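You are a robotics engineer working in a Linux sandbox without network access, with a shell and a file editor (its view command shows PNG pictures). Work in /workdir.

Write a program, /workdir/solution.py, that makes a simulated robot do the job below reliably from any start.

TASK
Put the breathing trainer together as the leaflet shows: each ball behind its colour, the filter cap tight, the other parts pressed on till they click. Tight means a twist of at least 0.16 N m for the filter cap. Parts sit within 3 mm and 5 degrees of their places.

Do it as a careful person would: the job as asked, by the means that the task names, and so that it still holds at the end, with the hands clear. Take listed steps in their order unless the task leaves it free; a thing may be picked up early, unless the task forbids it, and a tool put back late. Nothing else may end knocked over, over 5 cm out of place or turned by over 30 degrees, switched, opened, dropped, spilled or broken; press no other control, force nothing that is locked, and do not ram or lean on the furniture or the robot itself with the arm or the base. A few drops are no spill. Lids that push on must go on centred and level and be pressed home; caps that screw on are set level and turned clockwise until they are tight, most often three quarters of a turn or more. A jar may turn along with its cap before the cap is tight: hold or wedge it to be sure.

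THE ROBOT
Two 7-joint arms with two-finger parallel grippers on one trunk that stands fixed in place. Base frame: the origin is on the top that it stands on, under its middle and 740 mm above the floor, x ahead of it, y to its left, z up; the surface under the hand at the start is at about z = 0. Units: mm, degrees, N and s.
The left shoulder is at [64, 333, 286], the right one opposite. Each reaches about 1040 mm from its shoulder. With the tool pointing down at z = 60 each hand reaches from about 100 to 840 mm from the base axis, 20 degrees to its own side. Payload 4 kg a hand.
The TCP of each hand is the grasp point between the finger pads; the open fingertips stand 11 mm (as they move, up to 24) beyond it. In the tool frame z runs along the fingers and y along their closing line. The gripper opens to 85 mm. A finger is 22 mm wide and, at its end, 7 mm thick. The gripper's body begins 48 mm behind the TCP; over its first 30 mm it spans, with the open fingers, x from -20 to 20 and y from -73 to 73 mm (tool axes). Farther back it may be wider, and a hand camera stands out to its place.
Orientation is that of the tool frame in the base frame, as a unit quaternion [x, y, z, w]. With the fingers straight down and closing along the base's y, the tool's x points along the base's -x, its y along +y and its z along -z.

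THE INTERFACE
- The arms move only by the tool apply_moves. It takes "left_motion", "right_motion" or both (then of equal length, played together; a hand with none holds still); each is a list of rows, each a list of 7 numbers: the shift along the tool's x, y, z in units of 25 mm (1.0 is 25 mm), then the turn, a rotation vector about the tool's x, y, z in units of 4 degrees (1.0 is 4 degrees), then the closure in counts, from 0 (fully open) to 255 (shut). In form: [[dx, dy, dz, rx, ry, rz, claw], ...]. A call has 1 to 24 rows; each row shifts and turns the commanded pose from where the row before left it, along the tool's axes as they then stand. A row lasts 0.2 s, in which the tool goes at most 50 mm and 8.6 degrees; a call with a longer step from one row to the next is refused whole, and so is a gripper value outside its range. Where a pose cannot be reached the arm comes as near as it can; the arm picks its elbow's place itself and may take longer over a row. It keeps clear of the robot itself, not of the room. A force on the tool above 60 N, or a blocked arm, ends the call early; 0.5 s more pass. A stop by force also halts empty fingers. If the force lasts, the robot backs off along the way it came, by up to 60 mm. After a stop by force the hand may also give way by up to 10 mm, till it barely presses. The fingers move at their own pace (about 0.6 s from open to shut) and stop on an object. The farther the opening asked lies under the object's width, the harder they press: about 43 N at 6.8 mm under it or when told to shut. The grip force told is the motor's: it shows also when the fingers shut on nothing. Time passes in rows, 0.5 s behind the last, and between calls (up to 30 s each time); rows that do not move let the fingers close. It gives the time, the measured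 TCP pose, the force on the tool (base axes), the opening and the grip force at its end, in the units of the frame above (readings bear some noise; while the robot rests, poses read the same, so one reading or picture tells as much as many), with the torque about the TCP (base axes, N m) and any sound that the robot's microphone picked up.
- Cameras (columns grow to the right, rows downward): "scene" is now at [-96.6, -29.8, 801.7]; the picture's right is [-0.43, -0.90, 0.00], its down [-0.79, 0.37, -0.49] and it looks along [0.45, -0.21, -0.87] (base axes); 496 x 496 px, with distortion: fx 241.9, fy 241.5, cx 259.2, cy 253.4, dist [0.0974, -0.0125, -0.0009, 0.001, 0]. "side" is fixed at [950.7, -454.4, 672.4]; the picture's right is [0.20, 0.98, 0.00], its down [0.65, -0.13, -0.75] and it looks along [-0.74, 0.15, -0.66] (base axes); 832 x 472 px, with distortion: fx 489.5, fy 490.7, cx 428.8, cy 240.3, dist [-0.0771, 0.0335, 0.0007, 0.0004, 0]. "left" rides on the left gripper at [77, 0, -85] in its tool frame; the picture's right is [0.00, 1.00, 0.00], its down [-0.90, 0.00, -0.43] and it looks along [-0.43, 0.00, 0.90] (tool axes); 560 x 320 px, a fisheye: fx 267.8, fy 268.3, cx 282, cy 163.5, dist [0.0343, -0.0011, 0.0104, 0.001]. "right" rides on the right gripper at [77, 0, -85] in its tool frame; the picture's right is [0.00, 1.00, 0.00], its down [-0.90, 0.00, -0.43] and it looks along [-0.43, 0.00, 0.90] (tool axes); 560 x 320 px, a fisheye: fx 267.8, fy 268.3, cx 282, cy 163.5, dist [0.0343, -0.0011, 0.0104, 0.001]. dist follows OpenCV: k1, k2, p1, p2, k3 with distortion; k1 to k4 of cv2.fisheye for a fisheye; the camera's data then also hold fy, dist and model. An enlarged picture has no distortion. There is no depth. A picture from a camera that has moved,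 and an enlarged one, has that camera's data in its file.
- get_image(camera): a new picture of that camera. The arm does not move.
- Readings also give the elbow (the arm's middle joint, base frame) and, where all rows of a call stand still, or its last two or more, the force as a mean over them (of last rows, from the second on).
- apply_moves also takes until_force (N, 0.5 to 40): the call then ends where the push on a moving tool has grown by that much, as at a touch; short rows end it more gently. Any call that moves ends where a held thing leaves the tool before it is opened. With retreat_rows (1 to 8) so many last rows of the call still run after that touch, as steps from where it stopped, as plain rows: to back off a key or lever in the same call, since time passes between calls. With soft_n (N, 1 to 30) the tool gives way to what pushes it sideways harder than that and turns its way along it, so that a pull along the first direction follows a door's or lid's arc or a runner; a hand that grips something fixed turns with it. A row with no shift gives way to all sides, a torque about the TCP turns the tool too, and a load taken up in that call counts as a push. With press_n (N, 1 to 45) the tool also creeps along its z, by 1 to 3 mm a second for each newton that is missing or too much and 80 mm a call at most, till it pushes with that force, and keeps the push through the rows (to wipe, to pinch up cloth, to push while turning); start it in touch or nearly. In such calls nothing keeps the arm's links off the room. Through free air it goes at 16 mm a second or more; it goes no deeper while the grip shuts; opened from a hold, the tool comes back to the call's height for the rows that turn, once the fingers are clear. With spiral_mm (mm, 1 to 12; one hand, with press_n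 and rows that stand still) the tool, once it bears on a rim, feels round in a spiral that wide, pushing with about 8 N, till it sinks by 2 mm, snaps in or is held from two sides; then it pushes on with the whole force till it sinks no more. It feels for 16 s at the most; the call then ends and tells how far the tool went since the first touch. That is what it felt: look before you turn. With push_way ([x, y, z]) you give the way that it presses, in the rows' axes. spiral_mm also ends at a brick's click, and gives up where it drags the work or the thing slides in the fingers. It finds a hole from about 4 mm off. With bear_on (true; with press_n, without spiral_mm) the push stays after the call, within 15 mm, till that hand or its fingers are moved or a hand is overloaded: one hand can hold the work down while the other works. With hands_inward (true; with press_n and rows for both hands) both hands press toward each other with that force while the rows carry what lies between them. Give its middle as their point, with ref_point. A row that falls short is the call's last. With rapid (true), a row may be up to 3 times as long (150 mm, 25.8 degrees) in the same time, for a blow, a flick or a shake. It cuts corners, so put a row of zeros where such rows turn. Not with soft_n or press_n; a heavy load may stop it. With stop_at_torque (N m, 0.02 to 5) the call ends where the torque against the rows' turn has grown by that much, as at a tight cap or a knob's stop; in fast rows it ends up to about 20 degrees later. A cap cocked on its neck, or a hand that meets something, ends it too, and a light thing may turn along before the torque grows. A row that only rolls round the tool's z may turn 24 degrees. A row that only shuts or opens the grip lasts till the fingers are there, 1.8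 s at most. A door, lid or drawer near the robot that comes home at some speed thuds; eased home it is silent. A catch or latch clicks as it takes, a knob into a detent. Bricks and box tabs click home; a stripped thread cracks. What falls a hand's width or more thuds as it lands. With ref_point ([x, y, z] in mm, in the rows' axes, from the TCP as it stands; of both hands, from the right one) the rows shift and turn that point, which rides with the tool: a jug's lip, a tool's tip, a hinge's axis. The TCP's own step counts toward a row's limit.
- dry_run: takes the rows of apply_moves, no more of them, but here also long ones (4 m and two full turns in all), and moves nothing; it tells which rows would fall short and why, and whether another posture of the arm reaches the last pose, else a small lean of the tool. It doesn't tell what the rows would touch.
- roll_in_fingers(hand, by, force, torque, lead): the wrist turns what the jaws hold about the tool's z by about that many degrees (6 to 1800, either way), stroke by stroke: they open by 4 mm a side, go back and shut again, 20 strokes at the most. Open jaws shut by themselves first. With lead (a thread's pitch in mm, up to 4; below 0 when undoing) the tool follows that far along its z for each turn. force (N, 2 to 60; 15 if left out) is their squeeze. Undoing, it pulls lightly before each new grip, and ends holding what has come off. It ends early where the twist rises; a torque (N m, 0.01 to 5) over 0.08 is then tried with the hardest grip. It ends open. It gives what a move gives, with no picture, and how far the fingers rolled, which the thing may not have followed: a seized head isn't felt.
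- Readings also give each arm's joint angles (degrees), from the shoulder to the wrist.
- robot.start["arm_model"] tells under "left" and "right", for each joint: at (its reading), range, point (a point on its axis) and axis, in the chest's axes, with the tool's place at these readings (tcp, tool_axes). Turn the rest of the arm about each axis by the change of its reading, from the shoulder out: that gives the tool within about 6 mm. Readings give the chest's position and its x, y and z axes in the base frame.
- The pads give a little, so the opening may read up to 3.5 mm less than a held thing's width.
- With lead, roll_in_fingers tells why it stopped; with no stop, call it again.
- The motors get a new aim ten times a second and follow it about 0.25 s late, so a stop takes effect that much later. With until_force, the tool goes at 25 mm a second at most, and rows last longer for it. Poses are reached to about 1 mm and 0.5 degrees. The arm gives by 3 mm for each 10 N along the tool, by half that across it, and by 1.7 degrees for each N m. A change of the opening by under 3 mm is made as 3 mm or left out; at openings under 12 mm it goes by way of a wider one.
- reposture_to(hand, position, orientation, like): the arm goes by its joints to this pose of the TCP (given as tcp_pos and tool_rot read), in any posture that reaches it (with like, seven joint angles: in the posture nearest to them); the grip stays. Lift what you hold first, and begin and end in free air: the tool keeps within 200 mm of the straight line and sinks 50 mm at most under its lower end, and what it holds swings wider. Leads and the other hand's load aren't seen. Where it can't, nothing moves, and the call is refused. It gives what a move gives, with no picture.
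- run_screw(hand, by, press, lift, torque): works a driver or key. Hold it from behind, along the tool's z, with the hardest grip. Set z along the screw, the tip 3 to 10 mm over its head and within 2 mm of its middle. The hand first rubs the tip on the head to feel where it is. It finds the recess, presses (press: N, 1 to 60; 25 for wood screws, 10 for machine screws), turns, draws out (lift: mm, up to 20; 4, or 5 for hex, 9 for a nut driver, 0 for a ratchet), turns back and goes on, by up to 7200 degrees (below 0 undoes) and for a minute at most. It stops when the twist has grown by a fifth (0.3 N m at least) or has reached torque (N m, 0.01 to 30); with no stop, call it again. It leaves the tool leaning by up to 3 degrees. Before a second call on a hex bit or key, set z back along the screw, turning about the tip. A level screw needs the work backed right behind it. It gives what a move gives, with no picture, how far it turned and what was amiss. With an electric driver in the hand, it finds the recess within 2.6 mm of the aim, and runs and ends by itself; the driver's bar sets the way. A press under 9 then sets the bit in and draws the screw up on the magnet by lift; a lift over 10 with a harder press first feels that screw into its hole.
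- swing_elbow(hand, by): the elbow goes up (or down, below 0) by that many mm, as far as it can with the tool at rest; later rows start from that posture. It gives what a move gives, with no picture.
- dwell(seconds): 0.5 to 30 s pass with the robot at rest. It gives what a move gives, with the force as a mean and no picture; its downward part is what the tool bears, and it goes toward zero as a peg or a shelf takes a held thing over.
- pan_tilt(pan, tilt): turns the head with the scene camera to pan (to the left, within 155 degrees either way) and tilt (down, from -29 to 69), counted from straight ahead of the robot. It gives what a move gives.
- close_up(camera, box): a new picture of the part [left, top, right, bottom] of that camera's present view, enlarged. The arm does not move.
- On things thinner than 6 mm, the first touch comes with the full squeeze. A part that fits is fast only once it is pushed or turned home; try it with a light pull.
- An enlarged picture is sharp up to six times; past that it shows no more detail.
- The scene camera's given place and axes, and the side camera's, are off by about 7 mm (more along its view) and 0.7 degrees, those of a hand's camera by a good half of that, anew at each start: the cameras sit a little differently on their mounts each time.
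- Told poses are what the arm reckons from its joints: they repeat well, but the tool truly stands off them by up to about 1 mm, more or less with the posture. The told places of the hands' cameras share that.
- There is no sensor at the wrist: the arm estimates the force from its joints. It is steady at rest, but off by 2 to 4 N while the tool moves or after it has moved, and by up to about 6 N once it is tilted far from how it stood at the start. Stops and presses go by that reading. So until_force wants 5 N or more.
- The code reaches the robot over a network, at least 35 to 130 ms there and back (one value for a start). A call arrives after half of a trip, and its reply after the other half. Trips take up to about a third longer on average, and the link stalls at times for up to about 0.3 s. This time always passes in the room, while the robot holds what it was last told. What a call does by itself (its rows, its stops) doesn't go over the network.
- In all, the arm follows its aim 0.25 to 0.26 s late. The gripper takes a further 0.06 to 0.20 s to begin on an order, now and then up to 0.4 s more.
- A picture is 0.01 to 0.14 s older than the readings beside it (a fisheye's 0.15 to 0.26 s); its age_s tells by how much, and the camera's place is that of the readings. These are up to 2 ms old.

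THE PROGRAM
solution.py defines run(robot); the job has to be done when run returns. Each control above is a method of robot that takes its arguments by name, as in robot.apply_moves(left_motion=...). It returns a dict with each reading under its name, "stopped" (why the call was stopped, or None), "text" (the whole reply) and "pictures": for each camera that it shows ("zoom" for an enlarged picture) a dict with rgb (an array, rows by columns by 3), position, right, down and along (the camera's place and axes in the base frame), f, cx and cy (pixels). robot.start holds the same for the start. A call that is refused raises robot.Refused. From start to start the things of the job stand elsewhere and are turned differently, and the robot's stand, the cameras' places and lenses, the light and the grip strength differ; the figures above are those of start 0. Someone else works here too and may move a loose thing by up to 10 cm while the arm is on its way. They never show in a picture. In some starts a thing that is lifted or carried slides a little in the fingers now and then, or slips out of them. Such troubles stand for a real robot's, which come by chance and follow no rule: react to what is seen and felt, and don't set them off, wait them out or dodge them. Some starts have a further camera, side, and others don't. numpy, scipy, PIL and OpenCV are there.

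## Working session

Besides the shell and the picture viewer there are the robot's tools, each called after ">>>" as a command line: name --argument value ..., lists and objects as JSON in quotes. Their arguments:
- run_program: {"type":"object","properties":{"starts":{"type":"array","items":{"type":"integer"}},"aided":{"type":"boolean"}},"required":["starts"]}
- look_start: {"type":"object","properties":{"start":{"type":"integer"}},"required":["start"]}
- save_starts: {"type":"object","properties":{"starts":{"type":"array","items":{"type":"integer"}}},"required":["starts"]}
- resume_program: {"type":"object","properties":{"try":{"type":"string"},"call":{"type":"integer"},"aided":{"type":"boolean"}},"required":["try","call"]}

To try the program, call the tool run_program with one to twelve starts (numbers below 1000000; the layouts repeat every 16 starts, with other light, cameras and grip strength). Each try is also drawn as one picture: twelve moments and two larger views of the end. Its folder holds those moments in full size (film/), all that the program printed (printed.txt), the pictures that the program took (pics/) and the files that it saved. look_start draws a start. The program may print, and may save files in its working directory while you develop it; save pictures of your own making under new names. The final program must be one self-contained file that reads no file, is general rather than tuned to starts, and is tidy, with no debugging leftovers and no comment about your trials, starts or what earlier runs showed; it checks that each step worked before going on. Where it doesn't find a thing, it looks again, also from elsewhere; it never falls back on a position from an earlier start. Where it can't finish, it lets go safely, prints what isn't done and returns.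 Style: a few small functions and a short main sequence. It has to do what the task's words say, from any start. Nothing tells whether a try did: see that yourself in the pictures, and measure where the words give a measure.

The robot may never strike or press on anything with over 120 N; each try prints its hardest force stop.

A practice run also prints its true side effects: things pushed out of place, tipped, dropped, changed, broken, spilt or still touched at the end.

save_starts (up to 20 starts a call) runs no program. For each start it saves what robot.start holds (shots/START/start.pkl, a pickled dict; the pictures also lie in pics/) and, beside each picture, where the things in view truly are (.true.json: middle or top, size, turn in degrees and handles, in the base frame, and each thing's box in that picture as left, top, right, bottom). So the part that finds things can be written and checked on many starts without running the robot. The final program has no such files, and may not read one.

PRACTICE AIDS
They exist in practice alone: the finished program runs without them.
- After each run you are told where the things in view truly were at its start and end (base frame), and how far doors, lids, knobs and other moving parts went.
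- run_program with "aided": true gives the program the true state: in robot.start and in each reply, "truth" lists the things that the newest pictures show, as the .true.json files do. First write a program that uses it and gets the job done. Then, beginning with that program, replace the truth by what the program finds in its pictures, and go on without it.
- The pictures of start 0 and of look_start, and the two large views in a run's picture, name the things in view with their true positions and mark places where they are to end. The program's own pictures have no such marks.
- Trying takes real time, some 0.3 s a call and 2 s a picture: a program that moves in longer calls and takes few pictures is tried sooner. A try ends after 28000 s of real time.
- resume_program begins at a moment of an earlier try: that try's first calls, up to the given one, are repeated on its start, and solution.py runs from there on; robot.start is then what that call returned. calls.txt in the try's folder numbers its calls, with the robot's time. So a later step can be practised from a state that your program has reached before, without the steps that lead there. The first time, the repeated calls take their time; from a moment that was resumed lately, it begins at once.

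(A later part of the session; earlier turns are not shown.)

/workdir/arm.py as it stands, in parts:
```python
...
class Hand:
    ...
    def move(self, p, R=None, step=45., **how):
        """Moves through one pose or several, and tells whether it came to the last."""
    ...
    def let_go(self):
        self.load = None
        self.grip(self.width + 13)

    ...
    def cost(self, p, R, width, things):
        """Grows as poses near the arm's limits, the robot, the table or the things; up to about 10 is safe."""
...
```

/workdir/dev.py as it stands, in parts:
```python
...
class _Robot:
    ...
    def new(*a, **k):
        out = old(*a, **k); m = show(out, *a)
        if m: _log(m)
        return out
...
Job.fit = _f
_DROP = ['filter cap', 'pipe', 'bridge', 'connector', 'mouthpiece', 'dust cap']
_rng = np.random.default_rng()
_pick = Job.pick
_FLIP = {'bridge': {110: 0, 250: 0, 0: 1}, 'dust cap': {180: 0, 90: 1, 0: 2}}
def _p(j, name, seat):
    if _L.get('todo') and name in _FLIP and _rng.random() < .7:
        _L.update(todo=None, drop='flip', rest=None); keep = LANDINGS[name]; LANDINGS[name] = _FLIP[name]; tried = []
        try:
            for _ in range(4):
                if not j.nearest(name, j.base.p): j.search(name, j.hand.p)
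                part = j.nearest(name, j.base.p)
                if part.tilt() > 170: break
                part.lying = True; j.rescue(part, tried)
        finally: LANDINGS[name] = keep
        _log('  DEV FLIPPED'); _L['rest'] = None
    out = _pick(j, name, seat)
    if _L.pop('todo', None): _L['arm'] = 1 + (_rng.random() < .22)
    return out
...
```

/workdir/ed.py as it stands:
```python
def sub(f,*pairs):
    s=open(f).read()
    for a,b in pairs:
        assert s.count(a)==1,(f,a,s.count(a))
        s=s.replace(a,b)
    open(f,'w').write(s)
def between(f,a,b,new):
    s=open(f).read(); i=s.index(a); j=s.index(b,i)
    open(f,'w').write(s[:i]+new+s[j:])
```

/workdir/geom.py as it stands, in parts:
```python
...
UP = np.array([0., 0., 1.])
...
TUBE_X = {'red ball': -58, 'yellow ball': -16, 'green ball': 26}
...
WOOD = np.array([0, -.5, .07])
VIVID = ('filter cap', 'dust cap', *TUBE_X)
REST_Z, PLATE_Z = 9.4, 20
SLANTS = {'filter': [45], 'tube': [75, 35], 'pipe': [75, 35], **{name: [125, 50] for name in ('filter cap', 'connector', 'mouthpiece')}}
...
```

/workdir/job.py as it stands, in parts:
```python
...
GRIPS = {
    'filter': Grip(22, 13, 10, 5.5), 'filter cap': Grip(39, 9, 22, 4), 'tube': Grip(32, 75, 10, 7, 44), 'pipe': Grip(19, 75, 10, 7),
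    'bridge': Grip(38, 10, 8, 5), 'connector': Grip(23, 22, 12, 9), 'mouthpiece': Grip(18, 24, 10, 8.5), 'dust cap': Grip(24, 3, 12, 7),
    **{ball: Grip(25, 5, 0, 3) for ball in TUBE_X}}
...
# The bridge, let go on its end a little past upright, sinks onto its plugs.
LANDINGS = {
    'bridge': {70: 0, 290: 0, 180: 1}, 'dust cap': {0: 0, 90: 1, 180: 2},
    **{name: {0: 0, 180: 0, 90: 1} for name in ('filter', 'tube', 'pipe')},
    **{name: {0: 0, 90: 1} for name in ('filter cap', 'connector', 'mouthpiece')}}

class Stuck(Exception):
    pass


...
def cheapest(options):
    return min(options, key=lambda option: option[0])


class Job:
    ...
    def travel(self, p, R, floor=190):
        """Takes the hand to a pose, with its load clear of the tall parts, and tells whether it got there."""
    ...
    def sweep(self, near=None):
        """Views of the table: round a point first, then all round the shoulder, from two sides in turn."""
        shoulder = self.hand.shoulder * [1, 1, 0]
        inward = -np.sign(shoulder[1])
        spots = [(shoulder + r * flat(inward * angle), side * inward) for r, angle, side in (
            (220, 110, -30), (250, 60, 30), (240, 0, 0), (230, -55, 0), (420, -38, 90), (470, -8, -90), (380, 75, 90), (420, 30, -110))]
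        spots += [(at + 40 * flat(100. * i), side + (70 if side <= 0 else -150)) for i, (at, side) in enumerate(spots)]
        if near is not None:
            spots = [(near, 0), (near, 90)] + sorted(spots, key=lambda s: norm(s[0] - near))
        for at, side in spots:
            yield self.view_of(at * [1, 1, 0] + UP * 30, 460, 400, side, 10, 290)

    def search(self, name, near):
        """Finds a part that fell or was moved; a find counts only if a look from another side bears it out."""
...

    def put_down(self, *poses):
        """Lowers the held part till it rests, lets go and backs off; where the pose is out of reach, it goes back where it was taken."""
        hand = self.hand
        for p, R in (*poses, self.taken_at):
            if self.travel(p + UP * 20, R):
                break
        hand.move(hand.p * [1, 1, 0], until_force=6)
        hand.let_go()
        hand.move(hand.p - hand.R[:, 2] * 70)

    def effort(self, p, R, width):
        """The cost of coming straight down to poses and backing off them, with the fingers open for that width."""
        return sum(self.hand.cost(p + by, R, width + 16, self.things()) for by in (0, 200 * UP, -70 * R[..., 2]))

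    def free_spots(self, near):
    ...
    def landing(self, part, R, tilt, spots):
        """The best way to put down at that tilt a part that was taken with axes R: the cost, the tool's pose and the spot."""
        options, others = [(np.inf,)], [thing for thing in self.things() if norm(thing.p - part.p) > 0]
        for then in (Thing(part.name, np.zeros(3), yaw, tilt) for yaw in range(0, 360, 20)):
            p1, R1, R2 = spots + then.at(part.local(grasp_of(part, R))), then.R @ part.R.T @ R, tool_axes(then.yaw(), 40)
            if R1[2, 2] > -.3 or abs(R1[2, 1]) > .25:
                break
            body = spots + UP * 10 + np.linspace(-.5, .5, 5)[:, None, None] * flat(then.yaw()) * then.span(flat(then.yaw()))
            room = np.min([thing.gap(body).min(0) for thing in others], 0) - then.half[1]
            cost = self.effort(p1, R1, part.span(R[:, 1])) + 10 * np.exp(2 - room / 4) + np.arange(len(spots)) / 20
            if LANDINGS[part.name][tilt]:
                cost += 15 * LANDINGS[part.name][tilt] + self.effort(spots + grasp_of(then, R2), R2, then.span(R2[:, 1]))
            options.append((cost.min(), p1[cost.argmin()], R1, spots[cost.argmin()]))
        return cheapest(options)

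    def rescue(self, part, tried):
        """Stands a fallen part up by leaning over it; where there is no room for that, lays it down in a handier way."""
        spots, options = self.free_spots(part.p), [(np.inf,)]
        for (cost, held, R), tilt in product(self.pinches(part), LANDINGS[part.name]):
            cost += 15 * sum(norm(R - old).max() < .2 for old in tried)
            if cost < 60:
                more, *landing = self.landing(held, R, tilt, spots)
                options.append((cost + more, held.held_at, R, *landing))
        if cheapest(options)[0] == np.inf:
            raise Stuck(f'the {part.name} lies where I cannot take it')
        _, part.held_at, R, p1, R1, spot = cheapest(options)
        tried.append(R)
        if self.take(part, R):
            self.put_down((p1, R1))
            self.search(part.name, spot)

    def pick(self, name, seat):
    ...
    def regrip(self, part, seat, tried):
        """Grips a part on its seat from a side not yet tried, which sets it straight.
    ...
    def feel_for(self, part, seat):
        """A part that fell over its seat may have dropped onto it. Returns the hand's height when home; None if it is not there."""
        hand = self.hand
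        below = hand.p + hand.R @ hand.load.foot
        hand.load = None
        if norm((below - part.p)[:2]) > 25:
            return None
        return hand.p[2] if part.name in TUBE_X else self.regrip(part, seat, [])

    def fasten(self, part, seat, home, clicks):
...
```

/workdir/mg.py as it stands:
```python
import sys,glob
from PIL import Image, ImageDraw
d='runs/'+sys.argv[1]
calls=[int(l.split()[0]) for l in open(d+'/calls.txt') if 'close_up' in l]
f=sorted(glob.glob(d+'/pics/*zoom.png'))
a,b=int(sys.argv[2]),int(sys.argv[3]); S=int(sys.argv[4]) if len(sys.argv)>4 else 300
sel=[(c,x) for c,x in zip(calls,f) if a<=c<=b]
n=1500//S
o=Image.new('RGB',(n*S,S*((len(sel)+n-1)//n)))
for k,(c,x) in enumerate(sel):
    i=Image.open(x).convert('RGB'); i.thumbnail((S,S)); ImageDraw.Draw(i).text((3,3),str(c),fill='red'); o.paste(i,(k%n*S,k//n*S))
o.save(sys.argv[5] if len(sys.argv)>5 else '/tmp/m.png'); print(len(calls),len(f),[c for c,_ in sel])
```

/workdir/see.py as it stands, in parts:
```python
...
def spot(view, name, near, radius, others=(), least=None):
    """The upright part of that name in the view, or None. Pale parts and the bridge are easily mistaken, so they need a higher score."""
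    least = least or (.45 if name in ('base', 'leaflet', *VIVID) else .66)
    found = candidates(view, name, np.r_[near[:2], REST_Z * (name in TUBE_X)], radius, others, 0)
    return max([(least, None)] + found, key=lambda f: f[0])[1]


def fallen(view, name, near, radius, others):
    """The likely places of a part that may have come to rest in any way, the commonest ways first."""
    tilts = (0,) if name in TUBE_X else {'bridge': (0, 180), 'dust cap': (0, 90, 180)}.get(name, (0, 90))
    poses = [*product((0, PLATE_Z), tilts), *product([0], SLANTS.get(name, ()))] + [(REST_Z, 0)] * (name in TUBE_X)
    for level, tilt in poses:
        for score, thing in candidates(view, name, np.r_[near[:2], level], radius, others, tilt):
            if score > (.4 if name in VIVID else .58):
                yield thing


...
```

```bash
cd /workdir && awk '/== bridge/,/DROPSUM bridge/' runs/047_start159/log.txt | cut -c1-180 | head -32; echo; awk '/== mouthpiece/,/DROPSUM mouth/' runs/047_start154/log.txt | cut -c1-180 | head -30; echo; awk '/== mouthpiece/,0' runs/047_start155/log.txt | cut -c1-180 | head -60
```

```text
== bridge #371 cpu 406
      @ [ 537. -467.   97.] H-62 L40 J[-17  64  29  57 -41 104 -17]
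    #376 conf bridge 0.95 q0.85 [ 531.  -459.2   -0.6] -62.2 T0 err[ 0.   0.8 -0.4] tilt0
      #377 t950.4 [ 535.8 -467.6   26.6] w 61.2 0.1 F [ 0.  -3.4  3. ] Tz -0.48 until_force=15
  take bridge lying True at [ 531.2 -459.2   10.6] held 11 H-62 L40 True
      #380 t960.5 [ 634.8 -419.4  194.4] w 5.9 0.0 F [ 1.6 -4.1  1.8] Tz 0.11 heard: thud stopped in row 11 (right hand): the held thing left the tool; the commanded pose is now th
  TRAVEL MISS [ 634.8 -419.4  194.4] [ 483.1 -347.7  103.5] H100 L-70 J[-39  49 -14  74 -41  72 117]
      @ [ 535. -467.   46.] H-62 L40 J[-18  69  29  57 -42 100 -15]
      #384 t972.1 [ 534.9 -466.9   25.5] w 5.9 0.0 F [ 1.5 -4.2  4.9] Tz -0.29 until_force=6 stopped in row 2 (right hand): the force on the tool changed by as much as was asked; t
  put [(array([ 483.1, -347.7,   83.5]), 'H100 L-70')]
      #387 t977.8 [ 556.4 -506.9  217. ] w 19.3 0.0 F [ 0.4 -4.4  3. ] Tz -0.51 right hand out of reach, approached as far as the arm can: row 4 (row 4: joint 6 at its end (1 is at
  TRAVEL MISS [ 556.4 -506.9  217. ] [ 552.1 -330.   383.8] H0 L4 J[-38  66 -33  31   2 118 -46]
      #388 t978.5 [ 556.3 -507.1  223.9] w 19.3 0.0 F [-0.7 -3.6  2.3] Tz -0.65 right hand out of reach, approached as far as the arm can: row 1 (row 1: joint 6 at its end (1 is at
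      #389 t979.3 [ 556.2 -507.1  229.3] w 19.3 0.1 F [-0.6 -2.4  2.2] Tz -0.64 right hand out of reach, approached as far as the arm can: row 1 (row 1: joint 6 at its end (1 is at
  UNTWIST
      @ [ 552. -330.  384.] H0 L4 J[ -3  29  -6  54   3 101  -2]
  RESTS [814.0, -444.0, 11.0] [527.  16.  10.] tilt 0
    #394 cand bridge 0.49 [ 316.7 -325.5   31.1] -18 T0 err[-497.3  118.5   20.1] tilt0
      @ [ 480. -227.  377.] H90 L9 J[  3  20 -26  72  16  94  63]
      @ [ 558. -405.  383.] H-30 L4 J[ -8  30   2  52  -3 102 -20]
      @ [ 499. -494.  376.] H-105 L9 J[-16  23  18  66 -16  94 -73]
      @ [ 402. -330.  376.] H0 L9 J[-4 11 -5 83  1 96 -1]
    #410 cand bridge LYING 0.59 [ 314.1 -301.2   31.2] 164 T180 err[-499.9  142.8   20.2] tilt0
      @ [ 321. -274.  262.] H75 L4 J[  0  -1 -15 116   4  66  58]
    #414 cand bridge 0.48 [ 303.3 -314.2   31.1] -18 T0 err[-510.7  129.8   20.1] tilt0
    #414 cand bridge LYING 0.62 [ 300.6 -317.3   31.2] -18 T180 err[-513.4  126.7   20.2] tilt0
    agree 0.37 [ 300.6 -317.3   31.2] -18 T180
      @ [ 534. -206.  376.] H-45 L9 J[  9  29  -2  56  -7 100 -56]
    #418 cand bridge 0.40 [ 335.8 -263.7   31.1] 162 T0 err[-478.2  180.3   20.1] tilt0
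      @ [ 450. -219.  376.] H-75 L9 J[ 11  13   3  80 -10  89 -83]
      @ [ 314. -255.  376.] H60 L9 J[ 11  -1 -11  96   5  93  37]
    #426 cand bridge 0.63 [ 301.8 -315.3   31.1] -18 T0 err[-512.2  128.7   20.1] tilt0

== mouthpiece #630 cpu 135
  plan mouthpiece H-50 L10 -> H25 L10 cost 0.0
      @ [ 227. -534.  119.] H-50 L10 J[-32  20  23 127 -10  45  12]
    #634 conf mouthpiece 0.95 q0.66 [ 226.  -531.8    0. ] 0.0 T0 err[-0.   0.2  0.2] tilt0
      #635 t1141.1 [ 227.8 -533.9   49.6] w 35.2 0.0 F [ 0.4 -1.3  0.5] Tz 0.21 until_force=15
    #637 conf mouthpiece 0.90 q0.63 [ 226.2 -531.6    0. ] 0.0 T0 err[0.2 0.4 0.2] tilt0
  DEV DROP [ 58. -25. 182.]
      @ [ 245. -343.  182.] H25 L10 J[ -1   1  -3 133   5  55  20]
  RESTS [235.0, -349.0, 114.0] [ 59. -36. 114.] tilt 32
  aim None
  plan mouthpiece H25 L10 -> H25 L10 cost 0.1
      @ [ 245. -344.  187.] H25 L10 J[ -1   1  -2 132   4  56  20]
      #647 t1156.5 [ 244.4 -343.3  145.2] w 32.3 0.2 F [0.8 1.2 0.2] Tz 0.25 until_force=15
  REGRIP
      @ [ 347. -342.  376.] H0 L9 J[-3  3  0 91  0 95  2]
    #654 cand mouthpiece LYING 0.46 [ 396.9 -203.5   14. ] -37 T90 err[163.9 146.5 -99. ] tilt37
    #654 cand mouthpiece LYING 0.42 [ 172.2 -354.7   22.1] 61 T49 err[-60.8  -4.7 -90.9] tilt37
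      @ [ 245. -240.  377.] H90 L9 J[ 16 -12 -15 104   4  92  59]
    #658 cand mouthpiece 0.44 [ 223.8 -411.9   17.2] 0 T0 err[ -9.2 -61.9 -95.8] tilt37
    #658 cand mouthpiece LYING 0.41 [ 395.1 -183.6   15.4] 56 T85 err[162.1 166.4 -97.6] tilt37
    #658 cand mouthpiece LYING 0.46 [ 232.5 -407.5   21.4] -47 T125 err[ -0.5 -57.5 -91.6] tilt37
      @ [ 314. -255.  377.] H60 L9 J[ 10  -2 -12  96   5  92  38]
      @ [ 403. -331.  377.] H0 L9 J[ 0 11  1 82  0 96  0]
    #666 cand mouthpiece LYING 0.47 [ 344.4 -154.1   15.7] -25 T85 err[111.4 195.9 -97.3] tilt37
    #666 cand mouthpiece LYING 0.44 [ 148.9 -361.7   21. ] 164 T127 err[-84.1 -11.7 -92. ] tilt37
    #666 cand mouthpiece LYING 0.53 [ 356.7 -167.1   22.6] 102 T47 err[123.7 182.9 -90.4] tilt37
      @ [ 244. -607.  376.] H-60 L9 J[-34   9  28  85  -4  95   2]
      @ [ 312. -526.  376.] H15 L9 J[-22   5  11  89   6  92  48]
    #674 cand mouthpiece LYING 0.42 [  19.4 -548.7   21.6] 153 T125 err[-213.6 -198.7  -91.4] tilt37
      @ [186. -11. 376.] H90 L9 J[ 44  13 -35  82   9  96  12]

== mouthpiece #565 cpu 149
  plan mouthpiece H-40 L5 -> H49 L5 cost 0.1
      @ [ 254. -521.  119.] H-40 L5 J[-75  22 -39 128  20  42 -18]
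    #569 conf mouthpiece 0.95 q0.69 [ 251.6 -520.4    0. ] 0.0 T0 err[-0.4  0.6  0.2] tilt0
      #570 t1104.7 [ 252.9 -521.    48.4] w 33.3 0.1 F [-0.5 -0.7  0.9] Tz 0.06 until_force=15
    #572 conf mouthpiece 0.87 q0.62 [ 251.5 -520.3    0. ] 0.0 T0 err[-0.5  0.7  0.2] tilt0
      #574 t1112.0 [ 327.4 -457.9  213.1] w 32.6 0.1 F [ 1.4  1.7 -0.3] Tz 0.01 heard: thud, thud
  DEV DROP [ 61. -74. 212.]
  TRAVEL MISS [ 327.4 -458.   213.1] [ 357.  -420.5  181.5] H49 L5 J[-76  14 -59 117  14  58  22]
  aim None
      @ [ 416. -510.  377.] H-30 L9 J[-56  25 -48  71  15 100 -18]
    #581 cand mouthpiece LYING 0.46 [ 377.6 -679.2   21.7] 50 T124 
    #581 cand mouthpiece LYING 0.54 [ 381.1 -674.8   21.6] 49 T51 
      @ [ 379. -370.  376.] H60 L9 J[-60  17 -80  89  23  95  41]
    #585 cand mouthpiece LYING 0.50 [ 379.4 -678.2   13.9] 85 T91 
    #585 cand mouthpiece LYING 0.46 [ 379.7 -677.1   22.8] 85 T120 
    #585 cand mouthpiece LYING 0.40 [ 377.2 -693.2   21.3] 70 T52 
      @ [ 402. -331.  376.] H0 L9 J[-42  18 -59  82  13  97 -16]
      @ [ 314. -256.  376.] H60 L9 J[-64   5 -91  95  10  93  33]
      @ [ 395. -662.  376.] H-105 L9 J[-65  28 -29  60   6  98 -66]
    #598 cand mouthpiece 0.96 [ 379.2 -677.2   17.2] 0 T0 
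      @ [ 406. -684.  248.] H-15 L4 J[-70  38 -47  75  28  82   8]
    #602 cand mouthpiece LYING 0.47 [ 377.5 -673.8   20.9] 163 T127 
    #602 cand mouthpiece LYING 0.78 [ 380.3 -676.2   22.1] -15 T49 
    agree 0.59 [ 380.3 -676.2   22.1] -15 T49
    #602 cand mouthpiece LYING 0.47 [ 634.  -304.9   14.9] 153 T88 
      @ [ 443. -500.  376.] H60 L9 J[-58  29 -70  75  34  99  53]
    #606 cand mouthpiece LYING 0.58 [ 375.7 -684.5   12.8] -109 T94 
    #606 cand mouthpiece LYING 0.59 [ 379.1 -677.2   21.8] -119 T124 
      @ [ 407. -684.  253.] H-15 L4 J[-70  38 -48  75  28  83   8]
      @ [ 244. -608.  376.] H-60 L9 J[-89  13 -41  83   6  96 -12]
      @ [ 312. -527.  376.] H15 L9 J[-82  11 -61  88  15  94  36]
    #618 cand mouthpiece 0.62 [ 380.  -676.1   17.2] 0 T0 
      @ [ 408. -676.  249.] H0 L4 J[-69  37 -48  77  29  81  22]
    #622 cand mouthpiece LYING 0.43 [ 373.2 -676.2   14. ] 5 T90 
    #622 cand mouthpiece LYING 0.54 [ 379.  -675.7   22.4] -5 T48 
    #622 cand mouthpiece LYING 0.44 [ 380.7 -680.6   13.7] 97 T91 
    #622 cand mouthpiece LYING 0.63 [ 381.6 -677.2   20.7] -94 T128 
      @ [ 410. -678.  252.] H0 L4 J[-69  38 -48  76  29  82  22]
    #626 cand mouthpiece LYING 0.48 [ 376.8 -674.2   20.8] 180 T127 
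    #626 cand mouthpiece LYING 0.73 [ 380.1 -675.8   22.1] 1 T49 
    agree 0.57 [ 380.1 -675.8   22.1] 1 T49
      @ [ 558. -405.  385.] H-30 L4 J[-28  35 -43  51  21 104 -35]
    #630 cand mouthpiece LYING 0.43 [353.  -95.5  13.9] 135 T91 
      @ [ 499. -494.  376.] H-105 L9 J[-42  25 -28  65   2  93 -88]
    #634 cand mouthpiece 0.41 [350.2 -90.4  17.2] 0 T0 
    #634 cand mouthpiece LYING 0.54 [ 638.6 -303.1   14.1] 139 T90 
    #634 cand mouthpiece LYING 0.55 [ 636.  -308.1   21. ] 107 T126 
      @ [ 534. -206.  376.] H-45 L9 J[ -9  34 -41  55  13 100 -71]
    #638 cand mouthpiece LYING 0.56 [ 508.3 -209.4   22.1] 96 T49 
      @ [ 450. -219.  376.] H-75 L9 J[-19  17 -39  78   1  88 -94]
    #642 cand mouthpiece LYING 0.48 [ 550.4 -237.4   21.2] -19 T126 
    #642 cand mouthpiece LYING 0.43 [351.8 -95.3  21.8] 146 T50 
      @ [185. -11. 376.] H90 L9 J[ 21  28 -81  82  26 102  -9]
    #647 cand mouthpiece LYING 0.40 [24.9 33.1 21.2] 157 T126 
      @ [ 229. -163.  377.] H-60 L9 J[-42 -20 -48 103 -23  95 -65]
    #652 cand mouthpiece LYING 0.41 [ 365.3 -104.6   21.4] 120 T125 
    #652 cand mouthpiece LYING 0.49 [352.8 -95.1  21.9] -39 T50 
      @ [ -74. -149.  376.] H-165 L9 J[ 60 -18 -53 101  -5  91  83]
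    #657 cand mouthpiece LYING 0.45 [-41.2 -22.4  21.2] -52 T126 
```

View /workdir/runs/047_start155/film.png

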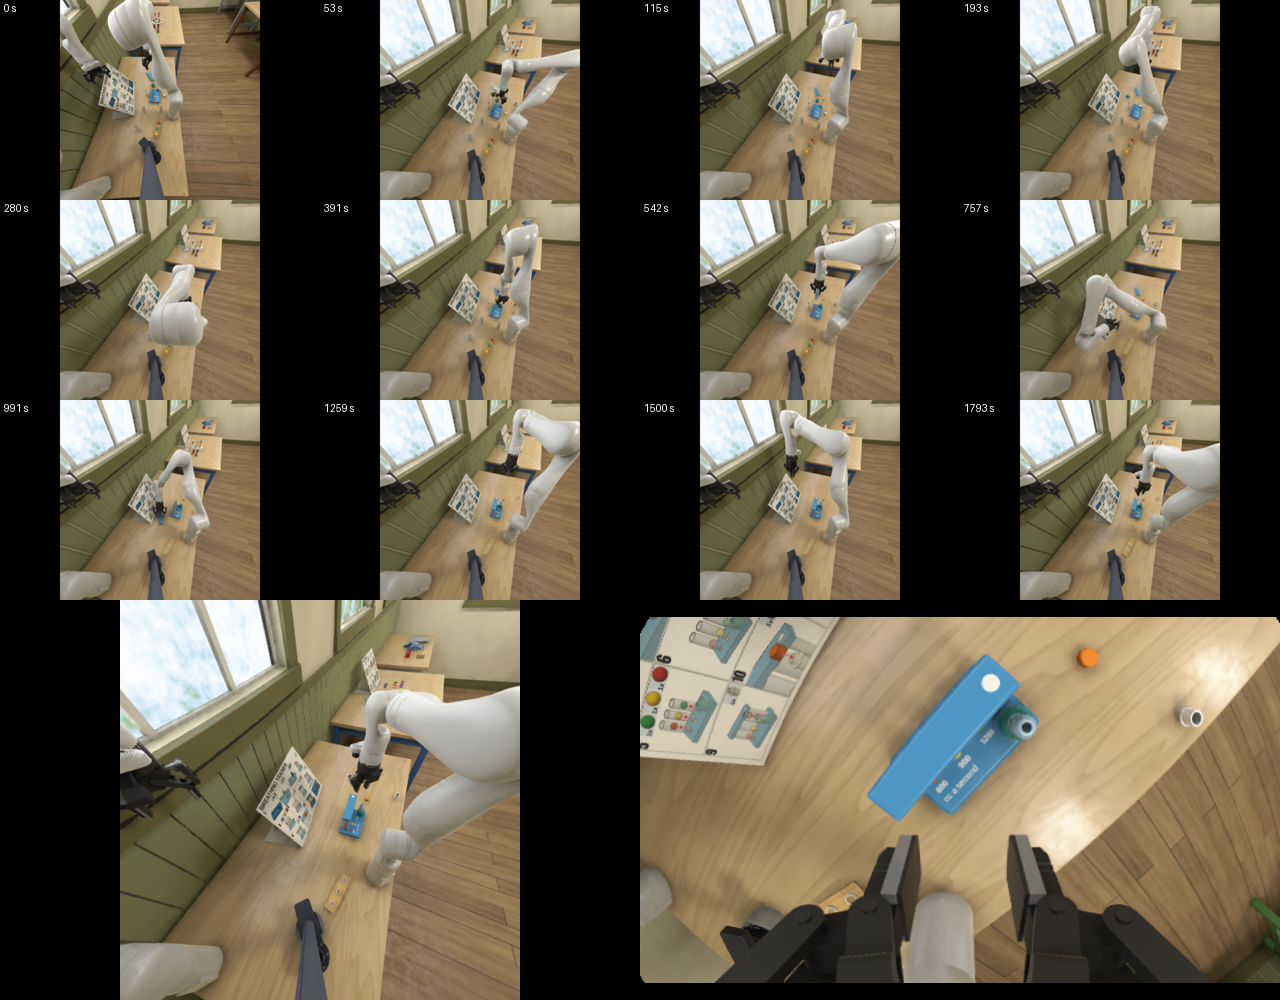

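```bash
cd /workdir && python mg.py 047_start155 578 626 300 m1.png; python mg.py 047_start154 638 660 300 m2.png; python -c "
from PIL import Image
a=Image.open('m1.png');b=Image.open('m2.png');o=Image.new('RGB',(1500,a.size[1]+b.size[1]));o.paste(a,(0,0));o.paste(b,(0,a.size[1]));o.save('m.png')"
```

```text
121 121 [581, 585, 589, 593, 598, 602, 606, 610, 614, 618, 622, 626]
117 117 [643, 654, 658]
```

View /workdir/m.png

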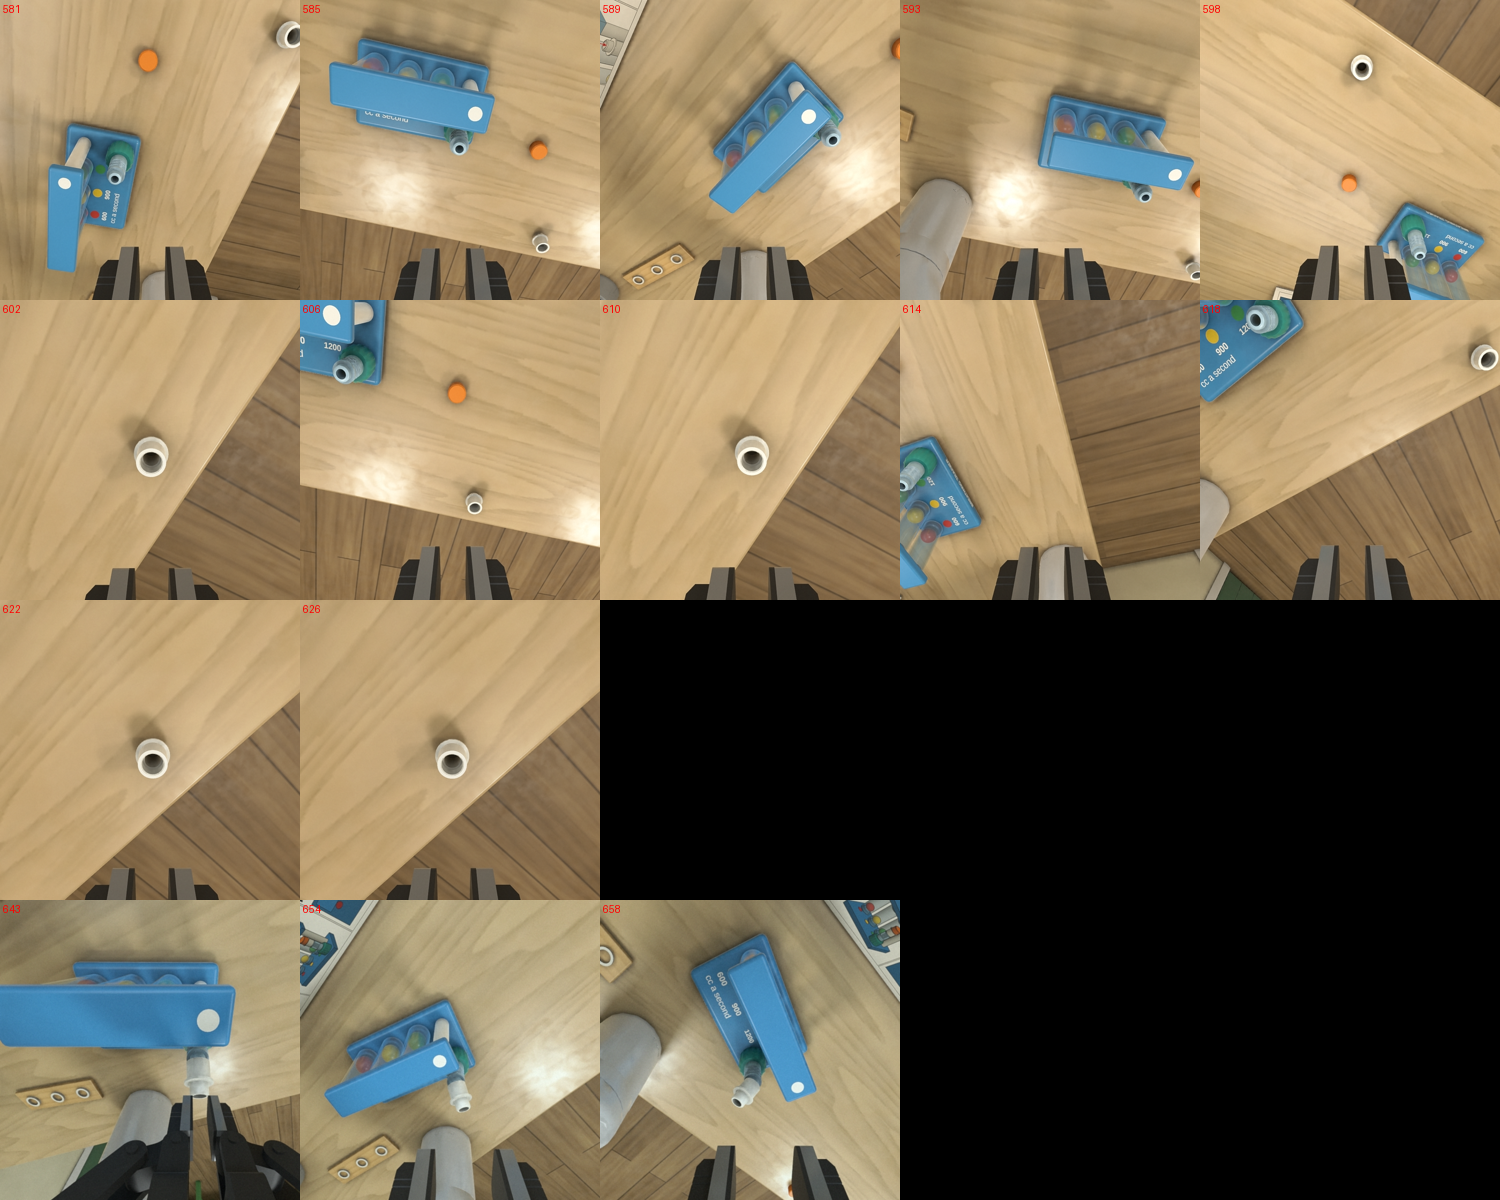

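```bash
cd /workdir && mkdir -p bak47 && cp geom.py see.py arm.py job.py dev.py bak47/ && python - <<'E'
from ed import *
sub('see.py',("""    tilts = (0,) if name in TUBE_X else {'bridge': (0, 180), 'dust cap': (0, 90, 180)}.get(name, (0, 90))
""","""    tilts = (0,) if name in TUBE_X else (0, 90) if name in EITHER_WAY_UP else (0, 180) if name == 'bridge' else (0, 90, 180)
"""))
sub('geom.py',("VIVID = ('filter cap', 'dust cap', *TUBE_X)\n","VIVID, EITHER_WAY_UP = ('filter cap', 'dust cap', *TUBE_X), ('filter', 'tube', 'pipe')\n"))
between('job.py','LANDINGS = {','\n\nclass Stuck','''LANDINGS = {name: {0: 0, 90: 1, 180: 0 if name in EITHER_WAY_UP else 2} for name in GRIPS}
LANDINGS['bridge'] = {70: 0, 290: 0, 180: 1}
''')
between('job.py','    def put_down(','    def effort(','''    def put_down(self, *poses):
        """Sets the held part down at a pose of the tool, or else back where it was taken. Returns where it left the fingers."""
        hand = self.hand
        for p, R in (*poses, self.taken_at):
            if self.travel(p + UP * 20, R) or hand.dropped:
                break
        if not hand.dropped:
            hand.move(hand.p * [1, 1, 0], until_force=6)
        left_at = hand.p
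        hand.let_go()
        hand.move(hand.p - hand.R[:, 2] * 70)
        return left_at

''')
sub('job.py',("""            self.put_down((p1, R1))
            self.search(part.name, spot)
""","""            self.search(part.name, self.put_down(pose))
"""),
("_, part.held_at, R, p1, R1, spot = cheapest(options)","_, part.held_at, R, pose = cheapest(options)"),
("""                more, *landing = self.landing(held, R, tilt, spots)
                options.append((cost + more, held.held_at, R, *landing))""","""                more, pose = self.landing(held, R, tilt, spots)
                options.append((cost + more, held.held_at, R, pose))"""),
("options.append((cost.min(), p1[cost.argmin()], R1, spots[cost.argmin()]))","options.append((cost.min(), (p1[cost.argmin()], R1)))"),
("the cost, the tool's pose and the spot.","the cost and the tool's pose."),
("options, others = [(np.inf,)], ","options, others = [(np.inf, None)], "),
("""(380, 75, 90), (420, 30, -110))]""","""(380, 75, 90), (420, 30, -110),
            (660, -12, -90), (620, -36, 90), (520, 110, 60))]"""),
("""        return hand.p[2] if part.name in TUBE_X else self.regrip(part, seat, [])
""","""        return hand.p[2] if part.name in TUBE_X else self.regrip(part, seat, []) or self.regrip(part, seat, [hand.R])
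"""))
sub('dev.py',("_DROP = ['filter cap', 'pipe', 'bridge', 'connector', 'mouthpiece', 'dust cap']","_DROP = ['filter', 'tube', 'connector', 'mouthpiece', 'dust cap']"),
("'dust cap': {180: 0, 90: 1, 0: 2}}","'mouthpiece': {180: 0, 90: 1, 0: 2}}"),("_rng.random() < .7","_rng.random() < .4"),("(_rng.random() < .22)","(_rng.random() < .35)"))
E
sh build.sh; grep -n "def sweep" -A 14 job.py
```

```text
1166 core.py
136:    def sweep(self, near=None):
137-        """Views of the table: round a point first, then all round the shoulder, from two sides in turn."""
138-        shoulder = self.hand.shoulder * [1, 1, 0]
139-        inward = -np.sign(shoulder[1])
140-        spots = [(shoulder + r * flat(inward * angle), side * inward) for r, angle, side in (
141-            (220, 110, -30), (250, 60, 30), (240, 0, 0), (230, -55, 0), (420, -38, 90), (470, -8, -90), (380, 75, 90), (420, 30, -110),
142-            (660, -12, -90), (620, -36, 90), (520, 110, 60))]
143-        spots += [(at + 40 * flat(100. * i), side + (70 if side <= 0 else -150)) for i, (at, side) in enumerate(spots)]
144-        if near is not None:
145-            spots = [(near, 0), (near, 90)] + sorted(spots, key=lambda s: norm(s[0] - near))
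146-        for at, side in spots:
147-            yield self.view_of(at * [1, 1, 0] + UP * 30, 460, 400, side, 10, 290)
148-
149-    def search(self, name, near):
150-        """Finds a part that fell or was moved; a find counts only if a look from another side bears it out."""
```

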